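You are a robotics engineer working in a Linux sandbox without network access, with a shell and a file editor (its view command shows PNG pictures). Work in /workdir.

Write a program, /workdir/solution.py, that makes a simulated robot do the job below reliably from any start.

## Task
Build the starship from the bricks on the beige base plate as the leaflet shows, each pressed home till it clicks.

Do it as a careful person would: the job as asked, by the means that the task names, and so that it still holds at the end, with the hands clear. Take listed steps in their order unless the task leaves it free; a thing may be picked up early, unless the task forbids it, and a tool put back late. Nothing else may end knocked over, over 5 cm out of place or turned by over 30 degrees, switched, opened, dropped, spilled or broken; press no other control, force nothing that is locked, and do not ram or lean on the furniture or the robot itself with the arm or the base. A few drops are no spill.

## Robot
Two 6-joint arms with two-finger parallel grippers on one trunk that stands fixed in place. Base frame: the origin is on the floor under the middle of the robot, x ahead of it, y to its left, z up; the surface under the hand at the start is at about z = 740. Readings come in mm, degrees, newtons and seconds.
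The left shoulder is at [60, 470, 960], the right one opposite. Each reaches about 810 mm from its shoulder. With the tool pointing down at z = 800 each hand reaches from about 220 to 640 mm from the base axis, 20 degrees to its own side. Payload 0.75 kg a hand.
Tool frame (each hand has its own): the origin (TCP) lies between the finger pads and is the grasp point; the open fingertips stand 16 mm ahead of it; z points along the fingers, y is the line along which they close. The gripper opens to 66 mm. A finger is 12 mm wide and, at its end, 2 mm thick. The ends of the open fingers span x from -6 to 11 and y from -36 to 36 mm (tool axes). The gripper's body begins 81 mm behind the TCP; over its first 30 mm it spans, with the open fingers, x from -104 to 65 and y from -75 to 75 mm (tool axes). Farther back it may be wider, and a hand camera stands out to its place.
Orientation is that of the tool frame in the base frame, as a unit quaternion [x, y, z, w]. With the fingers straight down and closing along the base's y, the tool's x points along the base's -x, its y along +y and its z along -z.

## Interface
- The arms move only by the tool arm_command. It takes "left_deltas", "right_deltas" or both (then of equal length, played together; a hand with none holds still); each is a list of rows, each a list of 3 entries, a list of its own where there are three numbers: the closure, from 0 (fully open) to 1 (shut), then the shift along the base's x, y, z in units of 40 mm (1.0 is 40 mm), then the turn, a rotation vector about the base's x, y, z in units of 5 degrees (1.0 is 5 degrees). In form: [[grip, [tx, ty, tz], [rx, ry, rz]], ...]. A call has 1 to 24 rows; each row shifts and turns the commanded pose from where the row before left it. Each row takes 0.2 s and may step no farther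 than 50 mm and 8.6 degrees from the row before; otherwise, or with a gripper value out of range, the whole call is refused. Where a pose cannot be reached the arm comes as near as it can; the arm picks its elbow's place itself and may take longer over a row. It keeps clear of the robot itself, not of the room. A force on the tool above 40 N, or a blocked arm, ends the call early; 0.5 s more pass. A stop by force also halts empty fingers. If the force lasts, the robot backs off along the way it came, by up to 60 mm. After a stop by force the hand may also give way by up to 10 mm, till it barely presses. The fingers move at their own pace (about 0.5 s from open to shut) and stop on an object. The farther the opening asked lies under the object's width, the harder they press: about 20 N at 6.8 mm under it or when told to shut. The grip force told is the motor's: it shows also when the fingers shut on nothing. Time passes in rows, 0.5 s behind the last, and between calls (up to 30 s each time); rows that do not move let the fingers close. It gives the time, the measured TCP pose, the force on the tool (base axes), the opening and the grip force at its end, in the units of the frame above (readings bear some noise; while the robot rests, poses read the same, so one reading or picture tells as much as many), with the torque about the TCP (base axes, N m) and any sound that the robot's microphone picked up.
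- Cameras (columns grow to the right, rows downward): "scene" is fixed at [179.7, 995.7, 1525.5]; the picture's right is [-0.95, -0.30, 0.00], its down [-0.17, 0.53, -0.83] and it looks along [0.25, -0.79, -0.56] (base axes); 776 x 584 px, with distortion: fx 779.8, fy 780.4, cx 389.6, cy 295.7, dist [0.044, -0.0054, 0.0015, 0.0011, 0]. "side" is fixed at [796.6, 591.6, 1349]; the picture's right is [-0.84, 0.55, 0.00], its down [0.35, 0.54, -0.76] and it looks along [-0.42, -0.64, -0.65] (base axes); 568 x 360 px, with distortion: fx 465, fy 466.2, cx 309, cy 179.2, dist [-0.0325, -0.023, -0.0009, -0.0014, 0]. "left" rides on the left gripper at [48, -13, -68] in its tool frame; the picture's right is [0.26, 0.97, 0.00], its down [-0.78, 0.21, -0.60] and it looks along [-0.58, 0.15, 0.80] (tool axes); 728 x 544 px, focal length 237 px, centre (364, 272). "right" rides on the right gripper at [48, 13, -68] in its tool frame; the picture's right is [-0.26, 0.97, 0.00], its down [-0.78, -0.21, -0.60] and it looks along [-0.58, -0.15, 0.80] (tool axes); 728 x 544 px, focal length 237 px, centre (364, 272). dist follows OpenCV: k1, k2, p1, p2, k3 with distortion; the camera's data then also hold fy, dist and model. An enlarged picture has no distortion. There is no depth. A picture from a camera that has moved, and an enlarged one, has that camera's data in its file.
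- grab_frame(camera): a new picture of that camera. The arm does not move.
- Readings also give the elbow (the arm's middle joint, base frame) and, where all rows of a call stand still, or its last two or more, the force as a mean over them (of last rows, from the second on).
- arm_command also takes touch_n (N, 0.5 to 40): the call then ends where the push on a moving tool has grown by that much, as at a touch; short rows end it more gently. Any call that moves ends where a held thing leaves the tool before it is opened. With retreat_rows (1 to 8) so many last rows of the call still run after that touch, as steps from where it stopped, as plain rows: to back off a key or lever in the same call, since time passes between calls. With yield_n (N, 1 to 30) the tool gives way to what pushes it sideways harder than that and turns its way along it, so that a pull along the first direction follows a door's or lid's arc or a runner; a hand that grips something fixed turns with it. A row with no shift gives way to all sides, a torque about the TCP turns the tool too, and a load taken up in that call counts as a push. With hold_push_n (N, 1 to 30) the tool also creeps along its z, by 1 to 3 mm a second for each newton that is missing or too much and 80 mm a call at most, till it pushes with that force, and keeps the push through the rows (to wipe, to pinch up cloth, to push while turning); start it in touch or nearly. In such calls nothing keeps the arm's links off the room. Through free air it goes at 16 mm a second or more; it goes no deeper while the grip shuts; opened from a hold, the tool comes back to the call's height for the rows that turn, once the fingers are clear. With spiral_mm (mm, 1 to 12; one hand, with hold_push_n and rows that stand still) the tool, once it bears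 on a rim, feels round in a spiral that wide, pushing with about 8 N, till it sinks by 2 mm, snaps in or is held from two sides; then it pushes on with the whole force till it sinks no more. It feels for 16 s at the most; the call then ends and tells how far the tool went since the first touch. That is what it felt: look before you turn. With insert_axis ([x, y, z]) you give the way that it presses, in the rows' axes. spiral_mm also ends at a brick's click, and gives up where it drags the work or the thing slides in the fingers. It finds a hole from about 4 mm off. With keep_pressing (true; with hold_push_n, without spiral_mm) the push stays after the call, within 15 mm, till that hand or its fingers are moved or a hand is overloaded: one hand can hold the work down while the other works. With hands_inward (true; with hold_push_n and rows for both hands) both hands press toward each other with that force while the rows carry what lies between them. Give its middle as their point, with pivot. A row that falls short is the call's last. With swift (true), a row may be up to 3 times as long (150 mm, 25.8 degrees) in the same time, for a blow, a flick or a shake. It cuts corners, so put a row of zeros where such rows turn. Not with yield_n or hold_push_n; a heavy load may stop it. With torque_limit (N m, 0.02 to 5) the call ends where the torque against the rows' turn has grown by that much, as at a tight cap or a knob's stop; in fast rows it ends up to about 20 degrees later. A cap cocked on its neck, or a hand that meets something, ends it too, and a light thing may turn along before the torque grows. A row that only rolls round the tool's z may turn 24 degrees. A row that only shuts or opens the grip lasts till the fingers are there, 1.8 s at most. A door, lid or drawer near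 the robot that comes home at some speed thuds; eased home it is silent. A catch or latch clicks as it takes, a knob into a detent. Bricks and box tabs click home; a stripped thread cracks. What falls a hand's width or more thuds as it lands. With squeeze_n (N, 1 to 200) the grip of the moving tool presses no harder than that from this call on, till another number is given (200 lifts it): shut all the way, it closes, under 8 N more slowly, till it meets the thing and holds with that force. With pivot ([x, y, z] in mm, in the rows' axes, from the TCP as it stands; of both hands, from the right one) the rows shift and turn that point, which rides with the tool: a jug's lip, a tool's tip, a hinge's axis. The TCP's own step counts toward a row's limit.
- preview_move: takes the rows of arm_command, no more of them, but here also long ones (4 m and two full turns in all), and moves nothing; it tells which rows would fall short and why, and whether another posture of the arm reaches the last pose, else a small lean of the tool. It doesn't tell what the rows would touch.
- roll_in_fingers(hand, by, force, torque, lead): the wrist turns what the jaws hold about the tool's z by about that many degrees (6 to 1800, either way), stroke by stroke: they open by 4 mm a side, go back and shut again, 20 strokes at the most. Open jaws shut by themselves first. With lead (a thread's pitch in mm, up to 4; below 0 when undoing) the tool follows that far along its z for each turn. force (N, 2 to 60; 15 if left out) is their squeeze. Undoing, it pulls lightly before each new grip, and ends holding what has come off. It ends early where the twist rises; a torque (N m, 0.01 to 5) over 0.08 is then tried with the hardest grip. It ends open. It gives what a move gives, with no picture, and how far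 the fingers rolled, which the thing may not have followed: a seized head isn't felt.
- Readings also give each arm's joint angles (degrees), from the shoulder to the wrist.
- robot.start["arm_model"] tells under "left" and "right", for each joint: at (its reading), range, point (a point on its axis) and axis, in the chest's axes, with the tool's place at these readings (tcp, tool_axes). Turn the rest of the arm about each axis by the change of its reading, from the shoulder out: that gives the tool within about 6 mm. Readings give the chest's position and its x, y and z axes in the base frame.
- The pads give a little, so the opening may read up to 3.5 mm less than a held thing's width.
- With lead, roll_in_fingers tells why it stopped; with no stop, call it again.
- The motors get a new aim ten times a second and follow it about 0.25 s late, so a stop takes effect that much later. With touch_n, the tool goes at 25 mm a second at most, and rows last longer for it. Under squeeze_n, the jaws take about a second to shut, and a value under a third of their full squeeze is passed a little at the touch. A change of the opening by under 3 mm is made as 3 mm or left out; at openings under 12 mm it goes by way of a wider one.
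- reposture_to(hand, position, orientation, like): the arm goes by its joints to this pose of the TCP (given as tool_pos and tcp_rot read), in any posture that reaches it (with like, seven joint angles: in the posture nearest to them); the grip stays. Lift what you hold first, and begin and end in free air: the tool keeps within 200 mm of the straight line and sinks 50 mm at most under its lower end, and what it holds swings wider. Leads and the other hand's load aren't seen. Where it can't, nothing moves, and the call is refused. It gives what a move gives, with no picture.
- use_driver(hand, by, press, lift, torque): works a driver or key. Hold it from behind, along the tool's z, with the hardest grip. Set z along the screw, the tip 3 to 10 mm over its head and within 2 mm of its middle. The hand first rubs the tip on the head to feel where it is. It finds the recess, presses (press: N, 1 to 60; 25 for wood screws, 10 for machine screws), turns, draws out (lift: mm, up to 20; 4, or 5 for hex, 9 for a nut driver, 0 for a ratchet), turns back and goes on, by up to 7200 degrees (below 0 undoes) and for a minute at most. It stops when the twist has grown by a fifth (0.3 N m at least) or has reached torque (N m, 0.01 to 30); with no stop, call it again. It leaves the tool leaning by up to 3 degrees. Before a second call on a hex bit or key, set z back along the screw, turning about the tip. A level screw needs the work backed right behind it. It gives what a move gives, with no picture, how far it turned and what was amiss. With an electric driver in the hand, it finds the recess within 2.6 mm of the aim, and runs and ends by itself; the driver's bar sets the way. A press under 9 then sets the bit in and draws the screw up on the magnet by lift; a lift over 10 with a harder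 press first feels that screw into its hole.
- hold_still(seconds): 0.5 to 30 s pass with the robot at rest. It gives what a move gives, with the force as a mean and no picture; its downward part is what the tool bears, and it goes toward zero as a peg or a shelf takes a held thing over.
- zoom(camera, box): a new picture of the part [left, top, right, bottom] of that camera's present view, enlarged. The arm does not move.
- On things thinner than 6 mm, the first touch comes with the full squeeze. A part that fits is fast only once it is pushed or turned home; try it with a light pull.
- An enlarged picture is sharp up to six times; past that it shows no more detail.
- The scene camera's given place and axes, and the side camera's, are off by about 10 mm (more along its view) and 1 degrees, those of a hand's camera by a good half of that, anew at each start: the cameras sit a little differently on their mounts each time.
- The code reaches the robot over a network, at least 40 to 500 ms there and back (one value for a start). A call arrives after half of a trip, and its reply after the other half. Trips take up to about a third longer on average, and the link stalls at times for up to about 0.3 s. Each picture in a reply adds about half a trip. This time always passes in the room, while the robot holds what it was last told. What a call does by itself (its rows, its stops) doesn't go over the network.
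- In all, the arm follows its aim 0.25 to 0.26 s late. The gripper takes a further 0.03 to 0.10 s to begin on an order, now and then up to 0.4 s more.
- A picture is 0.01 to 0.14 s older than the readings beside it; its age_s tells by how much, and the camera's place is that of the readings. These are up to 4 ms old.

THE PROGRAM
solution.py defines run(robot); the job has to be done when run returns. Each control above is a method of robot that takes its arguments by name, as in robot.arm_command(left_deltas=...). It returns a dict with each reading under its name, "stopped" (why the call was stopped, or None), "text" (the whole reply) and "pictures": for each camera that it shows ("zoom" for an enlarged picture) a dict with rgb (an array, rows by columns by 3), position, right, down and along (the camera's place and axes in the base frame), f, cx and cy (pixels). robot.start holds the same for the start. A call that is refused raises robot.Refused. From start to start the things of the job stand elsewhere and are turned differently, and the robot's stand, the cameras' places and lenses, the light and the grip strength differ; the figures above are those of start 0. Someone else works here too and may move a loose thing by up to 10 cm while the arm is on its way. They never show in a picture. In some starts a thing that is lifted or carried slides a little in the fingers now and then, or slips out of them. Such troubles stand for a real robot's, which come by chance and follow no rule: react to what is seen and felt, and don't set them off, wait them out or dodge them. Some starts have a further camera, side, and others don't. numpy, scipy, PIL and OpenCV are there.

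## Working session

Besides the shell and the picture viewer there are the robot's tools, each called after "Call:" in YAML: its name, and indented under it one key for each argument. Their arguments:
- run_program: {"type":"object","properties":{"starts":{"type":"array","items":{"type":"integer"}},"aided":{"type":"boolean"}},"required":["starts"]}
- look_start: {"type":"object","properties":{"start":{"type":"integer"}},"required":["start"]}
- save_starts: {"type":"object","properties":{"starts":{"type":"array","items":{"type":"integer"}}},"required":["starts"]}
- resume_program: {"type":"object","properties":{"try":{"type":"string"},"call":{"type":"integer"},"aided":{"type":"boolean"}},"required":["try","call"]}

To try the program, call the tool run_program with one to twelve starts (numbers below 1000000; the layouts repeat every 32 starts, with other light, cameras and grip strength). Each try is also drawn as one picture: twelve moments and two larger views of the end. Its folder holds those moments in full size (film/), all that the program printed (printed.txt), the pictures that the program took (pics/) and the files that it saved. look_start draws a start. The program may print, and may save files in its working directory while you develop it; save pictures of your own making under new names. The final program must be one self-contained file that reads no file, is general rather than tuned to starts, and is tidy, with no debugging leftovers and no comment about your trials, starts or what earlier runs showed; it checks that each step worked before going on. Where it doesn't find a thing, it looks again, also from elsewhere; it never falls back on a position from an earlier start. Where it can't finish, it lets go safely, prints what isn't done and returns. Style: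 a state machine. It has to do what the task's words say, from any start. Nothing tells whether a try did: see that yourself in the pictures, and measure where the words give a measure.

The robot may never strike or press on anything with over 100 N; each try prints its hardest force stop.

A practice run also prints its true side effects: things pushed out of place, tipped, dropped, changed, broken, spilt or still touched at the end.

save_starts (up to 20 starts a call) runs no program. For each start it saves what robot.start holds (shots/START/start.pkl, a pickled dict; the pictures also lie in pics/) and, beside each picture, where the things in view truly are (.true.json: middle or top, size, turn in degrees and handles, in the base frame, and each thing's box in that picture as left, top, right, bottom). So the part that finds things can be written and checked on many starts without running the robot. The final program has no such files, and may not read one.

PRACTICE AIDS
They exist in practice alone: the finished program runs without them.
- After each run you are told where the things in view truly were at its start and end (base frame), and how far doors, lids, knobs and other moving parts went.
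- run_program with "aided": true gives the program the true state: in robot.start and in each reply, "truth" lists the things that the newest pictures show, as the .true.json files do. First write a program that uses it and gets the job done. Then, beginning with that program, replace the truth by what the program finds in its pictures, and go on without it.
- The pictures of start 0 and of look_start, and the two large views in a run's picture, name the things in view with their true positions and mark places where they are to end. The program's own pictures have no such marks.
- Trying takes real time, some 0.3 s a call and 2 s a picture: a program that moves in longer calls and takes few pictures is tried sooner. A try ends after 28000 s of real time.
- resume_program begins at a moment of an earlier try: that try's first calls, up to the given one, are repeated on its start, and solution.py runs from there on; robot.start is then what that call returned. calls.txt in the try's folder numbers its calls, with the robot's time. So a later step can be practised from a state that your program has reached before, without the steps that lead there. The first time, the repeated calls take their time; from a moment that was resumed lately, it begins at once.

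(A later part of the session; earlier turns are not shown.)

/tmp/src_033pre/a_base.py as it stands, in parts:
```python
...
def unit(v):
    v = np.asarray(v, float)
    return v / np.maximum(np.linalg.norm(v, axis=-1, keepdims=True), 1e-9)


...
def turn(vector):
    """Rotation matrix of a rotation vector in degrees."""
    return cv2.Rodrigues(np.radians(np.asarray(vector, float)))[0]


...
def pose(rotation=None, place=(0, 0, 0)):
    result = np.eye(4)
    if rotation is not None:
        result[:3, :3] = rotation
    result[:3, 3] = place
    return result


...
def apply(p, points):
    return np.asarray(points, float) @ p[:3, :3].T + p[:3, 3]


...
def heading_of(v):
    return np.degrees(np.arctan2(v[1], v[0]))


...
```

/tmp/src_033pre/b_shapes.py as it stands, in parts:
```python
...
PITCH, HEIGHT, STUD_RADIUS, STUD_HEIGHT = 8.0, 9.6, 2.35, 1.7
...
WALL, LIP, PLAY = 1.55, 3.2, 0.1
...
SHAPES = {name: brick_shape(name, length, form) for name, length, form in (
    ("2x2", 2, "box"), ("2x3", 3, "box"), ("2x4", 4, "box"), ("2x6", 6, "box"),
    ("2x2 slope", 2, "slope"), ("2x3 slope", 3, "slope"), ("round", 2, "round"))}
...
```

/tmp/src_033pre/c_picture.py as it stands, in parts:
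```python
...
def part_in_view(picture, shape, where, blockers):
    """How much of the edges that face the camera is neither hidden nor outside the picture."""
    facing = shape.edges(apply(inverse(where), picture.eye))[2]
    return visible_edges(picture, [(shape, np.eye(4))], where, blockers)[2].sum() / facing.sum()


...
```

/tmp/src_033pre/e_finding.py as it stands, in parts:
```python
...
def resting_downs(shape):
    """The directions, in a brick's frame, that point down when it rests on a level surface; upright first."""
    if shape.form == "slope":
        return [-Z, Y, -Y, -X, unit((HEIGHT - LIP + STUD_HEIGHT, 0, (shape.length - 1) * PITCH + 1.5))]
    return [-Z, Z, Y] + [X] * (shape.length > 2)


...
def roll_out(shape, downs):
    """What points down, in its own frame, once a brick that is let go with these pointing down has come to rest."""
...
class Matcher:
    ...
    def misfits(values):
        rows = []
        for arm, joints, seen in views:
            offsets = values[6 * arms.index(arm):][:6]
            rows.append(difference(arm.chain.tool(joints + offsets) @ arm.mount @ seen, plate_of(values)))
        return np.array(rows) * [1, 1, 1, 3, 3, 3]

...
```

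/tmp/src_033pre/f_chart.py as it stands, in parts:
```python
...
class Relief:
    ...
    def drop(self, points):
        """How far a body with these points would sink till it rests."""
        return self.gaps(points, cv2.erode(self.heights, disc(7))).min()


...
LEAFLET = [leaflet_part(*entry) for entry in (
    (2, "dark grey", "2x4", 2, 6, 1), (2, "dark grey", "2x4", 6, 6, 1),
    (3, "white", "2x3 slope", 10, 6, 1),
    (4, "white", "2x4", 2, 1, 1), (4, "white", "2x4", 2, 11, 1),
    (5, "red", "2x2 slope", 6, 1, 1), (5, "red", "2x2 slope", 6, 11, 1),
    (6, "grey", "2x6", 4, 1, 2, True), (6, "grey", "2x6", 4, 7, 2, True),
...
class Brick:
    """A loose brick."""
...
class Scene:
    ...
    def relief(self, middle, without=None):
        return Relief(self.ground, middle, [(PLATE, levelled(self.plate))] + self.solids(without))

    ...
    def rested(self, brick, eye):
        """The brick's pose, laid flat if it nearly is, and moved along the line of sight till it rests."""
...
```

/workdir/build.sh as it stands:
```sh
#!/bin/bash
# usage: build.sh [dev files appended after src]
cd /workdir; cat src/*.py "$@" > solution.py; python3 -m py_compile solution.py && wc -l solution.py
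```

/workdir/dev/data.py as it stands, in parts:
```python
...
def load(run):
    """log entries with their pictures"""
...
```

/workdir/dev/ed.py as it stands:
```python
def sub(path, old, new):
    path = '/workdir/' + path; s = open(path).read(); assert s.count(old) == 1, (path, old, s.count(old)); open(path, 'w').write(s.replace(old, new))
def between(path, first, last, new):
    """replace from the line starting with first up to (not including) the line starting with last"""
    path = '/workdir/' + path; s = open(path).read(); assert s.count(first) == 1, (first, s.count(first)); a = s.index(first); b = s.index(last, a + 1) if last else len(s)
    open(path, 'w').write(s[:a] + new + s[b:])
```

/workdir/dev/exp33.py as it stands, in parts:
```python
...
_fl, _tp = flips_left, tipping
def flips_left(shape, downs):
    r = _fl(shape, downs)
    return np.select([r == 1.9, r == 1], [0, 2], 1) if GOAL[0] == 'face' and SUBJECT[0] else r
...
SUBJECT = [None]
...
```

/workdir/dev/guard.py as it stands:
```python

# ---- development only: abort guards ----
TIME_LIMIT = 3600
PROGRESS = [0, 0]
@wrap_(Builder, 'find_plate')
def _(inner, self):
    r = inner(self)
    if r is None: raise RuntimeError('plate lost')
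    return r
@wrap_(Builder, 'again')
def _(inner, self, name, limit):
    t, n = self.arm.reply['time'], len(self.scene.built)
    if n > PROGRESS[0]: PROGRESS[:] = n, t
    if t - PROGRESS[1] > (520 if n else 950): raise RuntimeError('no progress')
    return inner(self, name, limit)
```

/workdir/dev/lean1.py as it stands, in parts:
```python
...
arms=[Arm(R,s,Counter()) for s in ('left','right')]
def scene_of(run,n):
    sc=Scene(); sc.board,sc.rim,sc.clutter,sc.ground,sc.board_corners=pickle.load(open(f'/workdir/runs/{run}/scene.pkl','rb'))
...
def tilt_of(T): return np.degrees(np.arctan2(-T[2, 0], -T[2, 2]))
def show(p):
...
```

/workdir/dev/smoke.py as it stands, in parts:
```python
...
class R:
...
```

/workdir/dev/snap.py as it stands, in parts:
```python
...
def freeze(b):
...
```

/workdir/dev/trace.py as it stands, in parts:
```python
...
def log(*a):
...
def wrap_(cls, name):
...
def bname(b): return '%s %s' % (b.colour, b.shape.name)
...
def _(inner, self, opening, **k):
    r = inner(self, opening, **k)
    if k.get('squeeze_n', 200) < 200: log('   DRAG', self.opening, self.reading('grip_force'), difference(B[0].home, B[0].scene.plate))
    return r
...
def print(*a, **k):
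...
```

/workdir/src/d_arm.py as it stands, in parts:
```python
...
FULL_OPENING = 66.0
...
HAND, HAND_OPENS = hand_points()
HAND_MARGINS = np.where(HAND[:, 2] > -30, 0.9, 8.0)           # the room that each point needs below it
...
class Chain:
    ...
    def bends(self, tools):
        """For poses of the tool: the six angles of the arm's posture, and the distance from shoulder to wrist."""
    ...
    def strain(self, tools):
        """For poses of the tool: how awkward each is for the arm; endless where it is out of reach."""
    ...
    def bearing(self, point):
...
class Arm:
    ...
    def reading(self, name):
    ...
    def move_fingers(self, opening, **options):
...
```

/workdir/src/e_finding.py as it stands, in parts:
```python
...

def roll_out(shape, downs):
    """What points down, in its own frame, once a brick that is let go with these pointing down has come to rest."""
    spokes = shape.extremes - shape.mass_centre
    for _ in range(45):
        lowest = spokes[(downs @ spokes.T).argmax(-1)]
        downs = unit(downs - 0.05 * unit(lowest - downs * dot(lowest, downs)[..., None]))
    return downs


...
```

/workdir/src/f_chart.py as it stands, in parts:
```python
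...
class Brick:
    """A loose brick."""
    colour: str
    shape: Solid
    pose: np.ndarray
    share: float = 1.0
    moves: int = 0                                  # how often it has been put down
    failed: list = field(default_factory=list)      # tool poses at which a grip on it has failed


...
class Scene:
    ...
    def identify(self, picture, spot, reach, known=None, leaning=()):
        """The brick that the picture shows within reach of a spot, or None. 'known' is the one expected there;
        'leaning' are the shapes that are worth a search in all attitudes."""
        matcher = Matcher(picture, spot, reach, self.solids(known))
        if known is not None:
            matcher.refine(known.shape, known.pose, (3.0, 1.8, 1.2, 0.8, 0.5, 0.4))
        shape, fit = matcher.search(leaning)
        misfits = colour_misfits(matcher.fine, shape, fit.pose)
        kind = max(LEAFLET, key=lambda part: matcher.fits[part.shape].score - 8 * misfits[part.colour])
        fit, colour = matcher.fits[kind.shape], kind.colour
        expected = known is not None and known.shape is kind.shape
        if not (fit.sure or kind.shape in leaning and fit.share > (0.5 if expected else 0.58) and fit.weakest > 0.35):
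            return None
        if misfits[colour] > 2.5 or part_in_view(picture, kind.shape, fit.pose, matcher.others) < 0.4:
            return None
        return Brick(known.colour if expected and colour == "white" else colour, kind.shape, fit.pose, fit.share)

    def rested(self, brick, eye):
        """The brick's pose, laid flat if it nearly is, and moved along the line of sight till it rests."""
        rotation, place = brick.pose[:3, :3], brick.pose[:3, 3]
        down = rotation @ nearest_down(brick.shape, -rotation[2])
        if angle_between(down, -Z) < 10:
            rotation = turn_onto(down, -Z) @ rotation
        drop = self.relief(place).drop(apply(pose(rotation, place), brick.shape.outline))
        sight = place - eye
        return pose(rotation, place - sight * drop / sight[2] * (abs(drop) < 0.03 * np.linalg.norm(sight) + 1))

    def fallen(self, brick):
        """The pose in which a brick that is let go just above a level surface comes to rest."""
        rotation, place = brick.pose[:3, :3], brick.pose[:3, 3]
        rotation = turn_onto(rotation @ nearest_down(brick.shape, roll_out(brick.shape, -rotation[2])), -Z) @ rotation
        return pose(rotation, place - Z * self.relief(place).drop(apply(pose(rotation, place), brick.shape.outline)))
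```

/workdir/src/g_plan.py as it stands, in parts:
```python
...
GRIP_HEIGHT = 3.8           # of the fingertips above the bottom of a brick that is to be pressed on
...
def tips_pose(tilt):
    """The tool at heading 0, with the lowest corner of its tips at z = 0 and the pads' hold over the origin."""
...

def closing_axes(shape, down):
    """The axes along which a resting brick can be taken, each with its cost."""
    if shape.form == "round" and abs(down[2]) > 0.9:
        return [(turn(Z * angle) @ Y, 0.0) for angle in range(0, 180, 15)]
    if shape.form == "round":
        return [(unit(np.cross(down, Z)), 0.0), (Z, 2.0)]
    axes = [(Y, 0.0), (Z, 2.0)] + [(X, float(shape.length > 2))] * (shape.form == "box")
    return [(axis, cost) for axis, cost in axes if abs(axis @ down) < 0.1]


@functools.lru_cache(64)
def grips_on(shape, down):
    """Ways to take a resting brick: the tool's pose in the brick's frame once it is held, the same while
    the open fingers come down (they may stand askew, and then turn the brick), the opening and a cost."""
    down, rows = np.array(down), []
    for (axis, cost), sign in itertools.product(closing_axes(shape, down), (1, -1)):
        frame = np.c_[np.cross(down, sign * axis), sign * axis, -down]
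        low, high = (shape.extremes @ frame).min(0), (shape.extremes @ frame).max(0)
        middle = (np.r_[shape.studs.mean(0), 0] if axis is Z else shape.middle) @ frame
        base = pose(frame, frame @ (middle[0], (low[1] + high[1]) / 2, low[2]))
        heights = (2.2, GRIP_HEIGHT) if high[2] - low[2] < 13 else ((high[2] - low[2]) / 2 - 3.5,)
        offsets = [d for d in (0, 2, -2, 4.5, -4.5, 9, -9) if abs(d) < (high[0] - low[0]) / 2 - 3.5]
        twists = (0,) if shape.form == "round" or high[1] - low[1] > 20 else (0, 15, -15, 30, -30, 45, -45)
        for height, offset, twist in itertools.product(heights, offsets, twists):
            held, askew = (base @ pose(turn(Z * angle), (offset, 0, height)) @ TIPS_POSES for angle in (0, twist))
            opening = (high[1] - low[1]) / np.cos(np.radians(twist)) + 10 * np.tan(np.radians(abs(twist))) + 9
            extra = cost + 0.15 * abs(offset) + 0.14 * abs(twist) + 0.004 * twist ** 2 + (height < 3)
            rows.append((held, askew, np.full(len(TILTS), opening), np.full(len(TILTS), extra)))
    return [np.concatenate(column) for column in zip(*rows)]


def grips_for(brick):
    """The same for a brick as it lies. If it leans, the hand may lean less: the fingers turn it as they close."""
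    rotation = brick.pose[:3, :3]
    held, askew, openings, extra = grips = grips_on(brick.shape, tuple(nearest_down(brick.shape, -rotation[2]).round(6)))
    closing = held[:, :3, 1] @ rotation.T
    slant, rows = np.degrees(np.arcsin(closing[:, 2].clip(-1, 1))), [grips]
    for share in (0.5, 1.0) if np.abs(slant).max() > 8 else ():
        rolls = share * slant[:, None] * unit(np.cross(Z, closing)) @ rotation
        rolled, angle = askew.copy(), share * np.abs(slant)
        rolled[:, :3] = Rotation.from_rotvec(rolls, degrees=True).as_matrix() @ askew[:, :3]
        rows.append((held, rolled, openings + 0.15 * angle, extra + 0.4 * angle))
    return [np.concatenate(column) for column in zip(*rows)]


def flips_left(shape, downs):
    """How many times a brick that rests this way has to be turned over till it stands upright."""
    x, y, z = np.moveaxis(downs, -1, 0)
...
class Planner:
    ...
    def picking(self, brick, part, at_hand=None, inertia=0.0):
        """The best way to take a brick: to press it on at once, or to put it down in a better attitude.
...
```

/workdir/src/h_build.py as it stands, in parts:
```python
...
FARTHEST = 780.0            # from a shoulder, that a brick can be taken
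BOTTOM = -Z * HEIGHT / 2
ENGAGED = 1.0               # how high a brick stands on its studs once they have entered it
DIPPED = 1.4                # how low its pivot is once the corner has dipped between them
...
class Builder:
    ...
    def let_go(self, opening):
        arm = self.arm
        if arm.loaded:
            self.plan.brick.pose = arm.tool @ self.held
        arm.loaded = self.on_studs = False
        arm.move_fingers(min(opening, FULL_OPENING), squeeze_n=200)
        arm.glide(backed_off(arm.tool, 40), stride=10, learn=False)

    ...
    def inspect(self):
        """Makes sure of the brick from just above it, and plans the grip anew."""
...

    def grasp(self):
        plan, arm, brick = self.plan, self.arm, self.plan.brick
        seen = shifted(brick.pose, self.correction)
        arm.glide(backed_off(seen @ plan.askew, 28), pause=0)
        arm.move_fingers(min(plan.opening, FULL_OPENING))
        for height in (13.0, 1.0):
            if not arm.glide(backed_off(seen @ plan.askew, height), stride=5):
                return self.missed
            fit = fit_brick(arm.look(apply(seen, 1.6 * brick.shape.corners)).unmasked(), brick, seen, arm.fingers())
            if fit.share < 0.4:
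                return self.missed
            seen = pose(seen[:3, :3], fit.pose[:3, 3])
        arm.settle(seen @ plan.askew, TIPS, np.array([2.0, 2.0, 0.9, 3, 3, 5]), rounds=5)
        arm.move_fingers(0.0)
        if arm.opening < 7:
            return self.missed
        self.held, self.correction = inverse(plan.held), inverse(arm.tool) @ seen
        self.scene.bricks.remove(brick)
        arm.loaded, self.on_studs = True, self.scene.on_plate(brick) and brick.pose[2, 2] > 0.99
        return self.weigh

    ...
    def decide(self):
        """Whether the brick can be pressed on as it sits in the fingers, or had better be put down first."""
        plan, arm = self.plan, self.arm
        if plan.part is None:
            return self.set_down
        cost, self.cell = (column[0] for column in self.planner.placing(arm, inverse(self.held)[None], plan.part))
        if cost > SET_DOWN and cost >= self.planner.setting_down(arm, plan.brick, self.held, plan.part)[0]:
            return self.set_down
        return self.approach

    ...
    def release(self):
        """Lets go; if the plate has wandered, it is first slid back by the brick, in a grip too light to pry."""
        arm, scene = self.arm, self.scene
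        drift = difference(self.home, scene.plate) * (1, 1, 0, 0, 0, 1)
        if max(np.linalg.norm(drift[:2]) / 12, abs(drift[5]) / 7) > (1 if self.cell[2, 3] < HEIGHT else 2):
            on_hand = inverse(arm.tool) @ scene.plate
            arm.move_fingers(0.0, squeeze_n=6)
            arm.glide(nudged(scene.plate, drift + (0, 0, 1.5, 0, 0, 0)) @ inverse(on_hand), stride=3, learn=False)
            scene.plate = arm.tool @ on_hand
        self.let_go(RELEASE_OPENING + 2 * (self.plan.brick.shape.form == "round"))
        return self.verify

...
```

View /tmp/v.png

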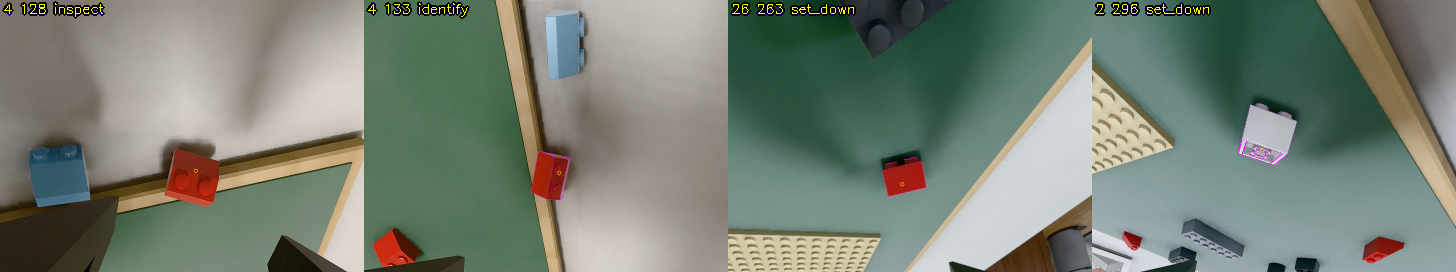

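```bash
cd /workdir; cp -r src /tmp/src_033; cat dev/ed.py; cat > /tmp/e1.py <<'E'
import sys; sys.path.insert(0,'/workdir/dev')
from ed import *
between('src/e_finding.py','def nearest_down(shape, down):','    return max(downs, key=lambda d: d @ down)\n','''def near_downs(shape, down):
    """The ways of resting that are near to a direction in the brick's frame, the nearest first."""
    downs = [d * sign for d in resting_downs(shape) for sign in ([1] if shape.form == "slope" else [1, -1])]
    if shape.form == "round":
        downs = [Z, -Z, unit(down * (1, 1, 0))]
    elif shape.symmetry == 4:
        downs += [X, -X]
    downs = sorted(np.unique(downs, axis=0), key=lambda d: -d @ down)
    return downs[:1 + (downs[1] @ down > 0.5)]


def nearest_down(shape, down):
    return near_downs(shape, down)[0]
''')
E
python3 - <<'E'
import inspect,sys
sys.path.insert(0,'/workdir/dev')
import ed; print(inspect.getsource(ed.between))
E
```

```text
def sub(path, old, new):
    path = '/workdir/' + path; s = open(path).read(); assert s.count(old) == 1, (path, old, s.count(old)); open(path, 'w').write(s.replace(old, new))
def between(path, first, last, new):
    """replace from the line starting with first up to (not including) the line starting with last"""
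    path = '/workdir/' + path; s = open(path).read(); assert s.count(first) == 1, (first, s.count(first)); a = s.index(first); b = s.index(last, a + 1) if last else len(s)
    open(path, 'w').write(s[:a] + new + s[b:])
def between(path, first, last, new):
    """replace from the line starting with first up to (not including) the line starting with last"""
    path = '/workdir/' + path; s = open(path).read(); assert s.count(first) == 1, (first, s.count(first)); a = s.index(first); b = s.index(last, a + 1) if last else len(s)
    open(path, 'w').write(s[:a] + new + s[b:])
```

```bash
cd /workdir; cat > /tmp/e1.py <<'E'
import sys; sys.path.insert(0,'/workdir/dev')
from ed import *
between('src/e_finding.py','def nearest_down(shape, down):','def roll_out(','''def near_downs(shape, down):
    """The way of resting that is nearest to a direction in the brick's frame, and the next one if it is near too."""
    downs = {"slope": resting_downs(shape), "round": [Z, -Z, unit(down * (1, 1, 0))], "box": [X, Y, Z, -X, -Y, -Z]}
    first, second = sorted(downs[shape.form], key=lambda d: -d @ down)[:2]
    return [first, second] if second @ down > 0.5 else [first]


''')
sub('src/f_chart.py',"down = rotation @ nearest_down(brick.shape, -rotation[2])","down = rotation @ near_downs(brick.shape, -rotation[2])[0]")
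sub('src/f_chart.py',"rotation @ nearest_down(brick.shape, roll_out(brick.shape, -rotation[2])), -Z)","rotation @ near_downs(brick.shape, roll_out(brick.shape, -rotation[2]))[0], -Z)")
between('src/g_plan.py','def closing_axes(shape, down):','@functools.lru_cache(64)','''def closing_axes(shape, down):
    """The level axes along which a resting brick can be taken, each with its cost."""
    if shape.form == "round" and abs(down[2]) > 0.9:
        return [(turn(Z * angle) @ Y, 0.0) for angle in range(0, 180, 15)]
    if shape.form == "round":
        return [(unit(np.cross(down, Z)), 0.0), (Z, 2.0)]
    axes = (Y, 0.0), (Z, 2.0), (X, 6.0 if shape.form == "slope" else float(shape.length > 2))
    return [(unit(axis - down * (axis @ down)), cost + 10 * abs(axis @ down)) for axis, cost in axes if abs(axis @ down) < 0.7]


''')
sub('src/g_plan.py','''        middle = (np.r_[shape.studs.mean(0), 0] if axis is Z else shape.middle) @ frame
''','''        middle = (np.r_[shape.studs.mean(0), 0] if axis[2] > 0.9 else shape.middle) @ frame
''')
sub('src/g_plan.py','''        heights = (2.2, GRIP_HEIGHT) if high[2] - low[2] < 13 else ((high[2] - low[2]) / 2 - 3.5,)
''','''        heights = (2.2, GRIP_HEIGHT) if high[2] - low[2] < 13 else ((high[2] - low[2]) / 2 - 3.5,)
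        if shape.form == "slope" and axis[0] > 0.7 and abs(down[2]) > 0.7:
            heights = (LIP - 2,)
''')
between('src/g_plan.py','def grips_for(brick):','def flips_left(','''def grips_for(brick):
    """The same for a brick as it lies. If it leans, the hand may lean less: the fingers turn it as they close."""
    rotation, rows = brick.pose[:3, :3], []
    for down in near_downs(brick.shape, -rotation[2]):
        held, askew, openings, extra = grips_on(brick.shape, tuple(down.round(6)))
        closing = held[:, :3, 1] @ rotation.T
        slant = np.degrees(np.arcsin(closing[:, 2].clip(-1, 1)))
        for share in (0.0, 0.5, 1.0) if np.abs(slant).max() > 8 else (0.0,):
            rolls = share * slant[:, None] * unit(np.cross(Z, closing)) @ rotation
            rolled, angle = askew.copy(), share * np.abs(slant)
            rolled[:, :3] = Rotation.from_rotvec(rolls, degrees=True).as_matrix() @ askew[:, :3]
            rows.append((held, rolled, openings + 0.15 * angle, extra + 0.4 * angle))
    return [np.concatenate(column) for column in zip(*rows)]


''')
# colours
sub('src/f_chart.py','''    share: float = 1.0
    moves: int = 0 ''','''    share: float = 1.0
    lead: float = 0.0                               # by how much its colour has fitted better than any other
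    moves: int = 0 ''')
between('src/f_chart.py','        kind = max(LEAFLET, key=lambda part: matcher.fits','    def rested(self','''        expected = known.shape if known is not None else None

        def worth(part):
            """Seen end on, a longer brick fits as well as the expected one."""
            own = matcher.fits[part.shape]
            return own.score - 8 * misfits[part.colour] + 25 * (part.shape is expected and own.weakest > 0.75)

        shape = max(LEAFLET, key=worth).shape
        fit, colours = matcher.fits[shape], {part.colour: misfits[part.colour] for part in LEAFLET if part.shape is shape}
        if not (fit.sure or shape in leaning and fit.share > (0.5 if shape is expected else 0.58) and fit.weakest > 0.35):
            return None
        if min(colours.values()) > 2.5 or part_in_view(picture, shape, fit.pose, matcher.others) < 0.4:
            return None
        if shape is expected:
            colours[known.colour] -= known.lead
        colour, *others = sorted(colours, key=colours.get)
        return Brick(colour, shape, fit.pose, fit.share, min([colours[other] - colours[colour] for other in others] + [1.6]))

''')
# gentle close
sub('src/h_build.py','''        arm.move_fingers(0.0)
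        if arm.opening < 7:
            return self.missed
''','''        arm.move_fingers(0.0, squeeze_n=GENTLE)
        if abs(arm.opening - np.ptp(brick.shape.extremes @ plan.held[:3, 1])) < 2:
            arm.move_fingers(0.0, squeeze_n=FIRM)
        if arm.opening < 7:
            return self.missed
''')
sub('src/h_build.py','''    def grasp(self):
''','''    def grasp(self):
        """Closes gently, and firmly only on the brick's faces: one that is caught by its edges would shoot away."""
''')
sub('src/h_build.py','''        if plan.part is None:
            return self.set_down
''','''        if plan.part is None or arm.reading("grip_force") < 2 * GENTLE:
            return self.set_down
''')
sub('src/h_build.py','arm.move_fingers(min(opening, FULL_OPENING), squeeze_n=200)','arm.move_fingers(min(opening, FULL_OPENING), squeeze_n=FIRM)')
sub('src/h_build.py','arm.move_fingers(0.0, squeeze_n=6)','arm.move_fingers(0.0, squeeze_n=GENTLE)')
sub('src/h_build.py','BOTTOM = -Z * HEIGHT / 2\n','GENTLE, FIRM = 6, 200       # limits to the squeeze, N\nBOTTOM = -Z * HEIGHT / 2\n')
sub('dev/trace.py',"""    if k.get('squeeze_n', 200) < 200: log('   DRAG',""","""    if TAG[0] == 'grasp' and 'squeeze_n' in k: log('   close', k['squeeze_n'], self.opening, self.reading('grip_force'), 't=%.1f' % self.reply['time'], 'width %.1f' % np.ptp(B[0].plan.brick.shape.extremes @ B[0].plan.held[:3, 1]), 'axis', B[0].plan.held[:3, 1])
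    elif k.get('squeeze_n', 200) < 200: log('   DRAG',""")
E
python3 /tmp/e1.py; grep -n nearest_down src/*.py dev/exp33.py dev/guard.py dev/trace.py dev/smoke*.py; cd dev; cat > /tmp/l4.py <<'E'
import sys; sys.path.insert(0,'/workdir/dev')
from lean1 import *
for run,n in (('033_start4',151),('033_start4',169),('032_start44',1352),('033_start11',110),('033_start26',110)):
    try: sc=scene_of(run,n)
    except IndexError:
        sc=scene_of(run,168); m=[m for m in pickle.load(open(f'/workdir/runs/{run}/pics.pkl','rb')) if m['n']==168][0]; b=Brick(m['found'][0],SHAPES[m['found'][1]],m['found'][2]); b.pose=sc.rested(b,m['camera'][:3,3]); sc.bricks.append(b)
    pl=Planner(sc,arms)
    for b in sc.bricks:
        if b.pose[2,2]<0.98:
            t=time.time(); p=pl.picking(b,None); print(run,n,b.colour,b.shape.name,b.pose[:3,3].round(),-b.pose[2,:3],show(p),'axis',p.held[:3,1],'%.1fs'%(time.time()-t))
E
python3 /tmp/l4.py
```

```text
dev/exp33.py:29:    lean = [b for b in sc.bricks if angle_between(nearest_down(b.shape, down_of(b)), down_of(b)) > 10 and len(b.failed) < 3]
033_start4 151 blue 2x2 slope [501. 309. 748.] [-1. -0.  0.] left 15.3 tilt 15 head -94 roll 0 turn 0 open 24 tips z [np.float64(744.4), np.float64(744.4)] axis [0. 1. 0.] 0.1s
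033_start4 151 white 2x3 slope [624. 143. 749.] [-0.01 -0.57 -0.82] left 24.1 tilt 30 head 0 roll 0 turn 0 open 32 tips z [np.float64(745.0), np.float64(745.1)] axis [1. 0. 0.] 0.1s
033_start4 169 blue 2x2 slope [501. 309. 748.] [-1. -0.  0.] left 15.3 tilt 15 head -94 roll 0 turn 0 open 24 tips z [np.float64(744.4), np.float64(744.4)] axis [0. 1. 0.] 0.1s
033_start4 169 white 2x3 slope [664.  26. 744.] [ 0.42 -0.    0.91] left inf tilt -34 head -84 roll 0 turn 0 open 24 tips z [np.float64(742.4), np.float64(742.4)] axis [0. 1. 0.] 0.0s
032_start44 1352 white 2x3 slope [619. -83. 751.] [ 0.33 -0.44 -0.84] right 32.2 tilt 29 head 36 roll -5 turn 34 open 31 tips z [np.float64(753.9), np.float64(750.7)] axis [0. 1. 0.] 0.0s
033_start11 110 white 2x3 slope [ 375. -307.  752.] [-1.  0.  0.] right 15.1 tilt 5 head 11 roll 0 turn 0 open 24 tips z [np.float64(748.4), np.float64(748.4)] axis [0. 1. 0.] 0.1s
033_start26 110 white 2x4 [ 543. -279.  751.] [-0.4  -0.05 -0.91] right 8.3 tilt 8 head 81 roll 2 turn 0 open 24 tips z [np.float64(749.5), np.float64(750.7)] axis [0. 1. 0.] 0.1s
033_start26 110 white 2x2 slope [639. 260. 748.] [ 0.  1. -0.] left 40.3 tilt 15 head 21 roll 0 turn 14 open 28 tips z [np.float64(744.4), np.float64(744.4)] axis [-1.  0.  0.] 0.0s
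033_start26 110 grey 2x6 [ 394. -272.  752.] [-0.22 -0.28 -0.93] right 8.2 tilt 8 head 35 roll 16 turn 0 open 24 tips z [np.float64(746.7), np.float64(754.1)] axis [0. 1. 0.] 0.1s
```

```bash
cd /workdir/dev; cat > /tmp/l5.py <<'E'
import sys; sys.path.insert(0,'/workdir/dev')
from lean1 import *
run='033_start4'
sc=scene_of(run,168); m=[m for m in pickle.load(open(f'/workdir/runs/{run}/pics.pkl','rb')) if m['n']==168][0]; b=Brick(m['found'][0],SHAPES[m['found'][1]],m['found'][2]); b.pose=sc.rested(b,m['camera'][:3,3]); sc.bricks.append(b)
held,askew,op,extra=grips_for(b); T=b.pose@askew
for a in arms:
    ang,st=a.chain.bends(T); k=st.argmin(); print(a.side,st.min(),ang[k],tilt_of(T[k]),heading_of(-T[k,:3,0]),a.chain.bearing(b.pose[:3,3]),np.isfinite(a.chain.strain(T)).sum(), a.chain.wrist, a.chain.upper,a.chain.fore)
for d in (680,700,720,740,760,780,800):
    out=[]
    for t in (30,40,50,55,60,65,70):
        P=arms[0].chain.shoulder*(1,1,0)+turn(Z*-36)@X*d+Z*742; T=pose(turn(Z*-36),P)@tips_pose(t); out.append('%d/%.0f'%(arms[0].chain.bends(T)[1],(apply(T,HAND)[:,2]-HAND_MARGINS).min()-740))
    print(d,out)
E
python3 /tmp/l5.py
```

```text
left 591.1986146876748 [-34.89   5.57  25.24 -10.34  20.73  12.74] 50.00002605190487 -39.645646203966095 -36.312446821850315 0 [  -0.05   -0.04 -199.73] 305.83709716121757 299.99674998239567
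right 625.0271940347567 [ 35.74   1.55  16.22  24.    28.38 -30.9 ] 49.99997394809549 50.354367316414546 39.359854556523096 0 [  -0.03    0.07 -199.73] 305.8886398675179 299.9502792130723
680 ['577/1', '549/1', '526/-5', '517/-13', '510/-21', '505/-29', '503/-36']
700 ['597/1', '569/1', '546/-5', '537/-13', '530/-21', '525/-29', '522/-36']
720 ['617/1', '589/1', '565/-5', '556/-13', '549/-21', '544/-29', '542/-36']
740 ['637/1', '609/1', '585/-5', '576/-13', '569/-21', '564/-29', '561/-36']
760 ['657/1', '628/1', '605/-5', '596/-13', '589/-21', '583/-29', '580/-36']
780 ['677/1', '648/1', '625/-5', '616/-13', '608/-21', '603/-29', '600/-36']
800 ['697/1', '668/1', '645/-5', '635/-13', '628/-21', '623/-29', '619/-36']
```

```bash
cd /workdir; cat > dev/exp34.py <<'E'


# ---- experiment: all bricks upright, then lengthwise grips on a slope ----
GOAL = ['side']; SUBJECT = [None]
_fl, _ca = flips_left, closing_axes
def flips_left(shape, downs):
    r = _fl(shape, downs)
    if not SUBJECT[0]: return r
    return np.where(np.abs(downs[..., 1]) > 0.9, 0, 2) if GOAL[0] == 'side' else r
def closing_axes(shape, down):
    r = _ca(shape, down)
    return [a for a in r if a[0][0] > 0.7] or r if SUBJECT[0] else r
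def down_of(b): return -b.pose[2, :3]
@wrap_(Builder, 'let_go')
def _(inner, self, opening):
    if self.arm.loaded:
        P = self.arm.tool @ self.held; d = -P[2, :3]
        log('   RELEASE_AT', self.plan.brick.shape.name, GOAL[0], 'from', down_of(self.plan.brick), 'now', d, 'tilt %d' % tilt_of(self.arm.tool), 'fall %.1f' % self.scene.relief(P[:3, 3]).drop(apply(P, self.plan.brick.shape.extremes)), P[:3, 3])
    return inner(self, opening)
@wrap_(Builder, 'choose')
def _(inner, self):
    sc = self.scene; self.tries.clear(); PROGRESS[1] = self.arm.reply['time']; TAG[0] = 'choose'; SNAPS.setdefault(CALLS[0], ('choose', freeze(self)))
    if self.arm.reply['time'] > 520: return self.finish
    lean = [b for b in sc.bricks if b.pose[2, 2] < 0.98 and len(b.failed) < 3]
    plans = [p for p in (self.planner.picking(b, None) for b in lean) if p.cost < np.inf]
    log('CHOOSE t=%d' % self.arm.reply['time'], 'lean', [(bname(b), b.pose[:3, 3].round(), down_of(b)) for b in lean], len(plans))
    if plans and not SUBJECT[0]:
        self.plan = max(plans, key=lambda p: p.cost); return self.inspect
    if not SUBJECT[0]:
        SUBJECT[0] = SHAPES['2x3 slope' if int(abs(sc.board_corners[0, 1])) % 2 == 0 else '2x2 slope']; sc.bricks.sort(key=lambda b: -np.linalg.norm(b.pose[:2, 3] - (420, 0))); grips_on.cache_clear()
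    b = [b for b in sc.bricks if b.shape is SUBJECT[0]][-1]; d = down_of(b)
    if abs(d[1]) > 0.9 and GOAL[0] == 'side' or d[2] < -0.9 and GOAL[0] == 'upright': b.moves = 0; GOAL[0] = 'side' if GOAL[0] == 'upright' else 'upright'
    self.plan = self.planner.picking(b, None)
    return self.inspect if self.plan.cost < np.inf else self.finish
E
./build.sh dev/snap.py dev/trace.py dev/guard.py dev/timing.py && cd dev && python3 smoke.py 2>&1 | tail -5; cd ..; ./build.sh dev/snap.py dev/trace.py dev/guard.py dev/timing.py dev/exp34.py
```

```text
2667 solution.py
[8]      resync
[10]      travel miss [ 119.2  149.6 -126.9   -4.   -12.   -29.2] joints [52. 19. 80. -0. 82. 52.]
[11]    id 11 [450. 250. 752.] none 0.7s
[11] CHOOSE t=0 built 1, loose 0 drift [0. 0. 0.]

2701 solution.py
```

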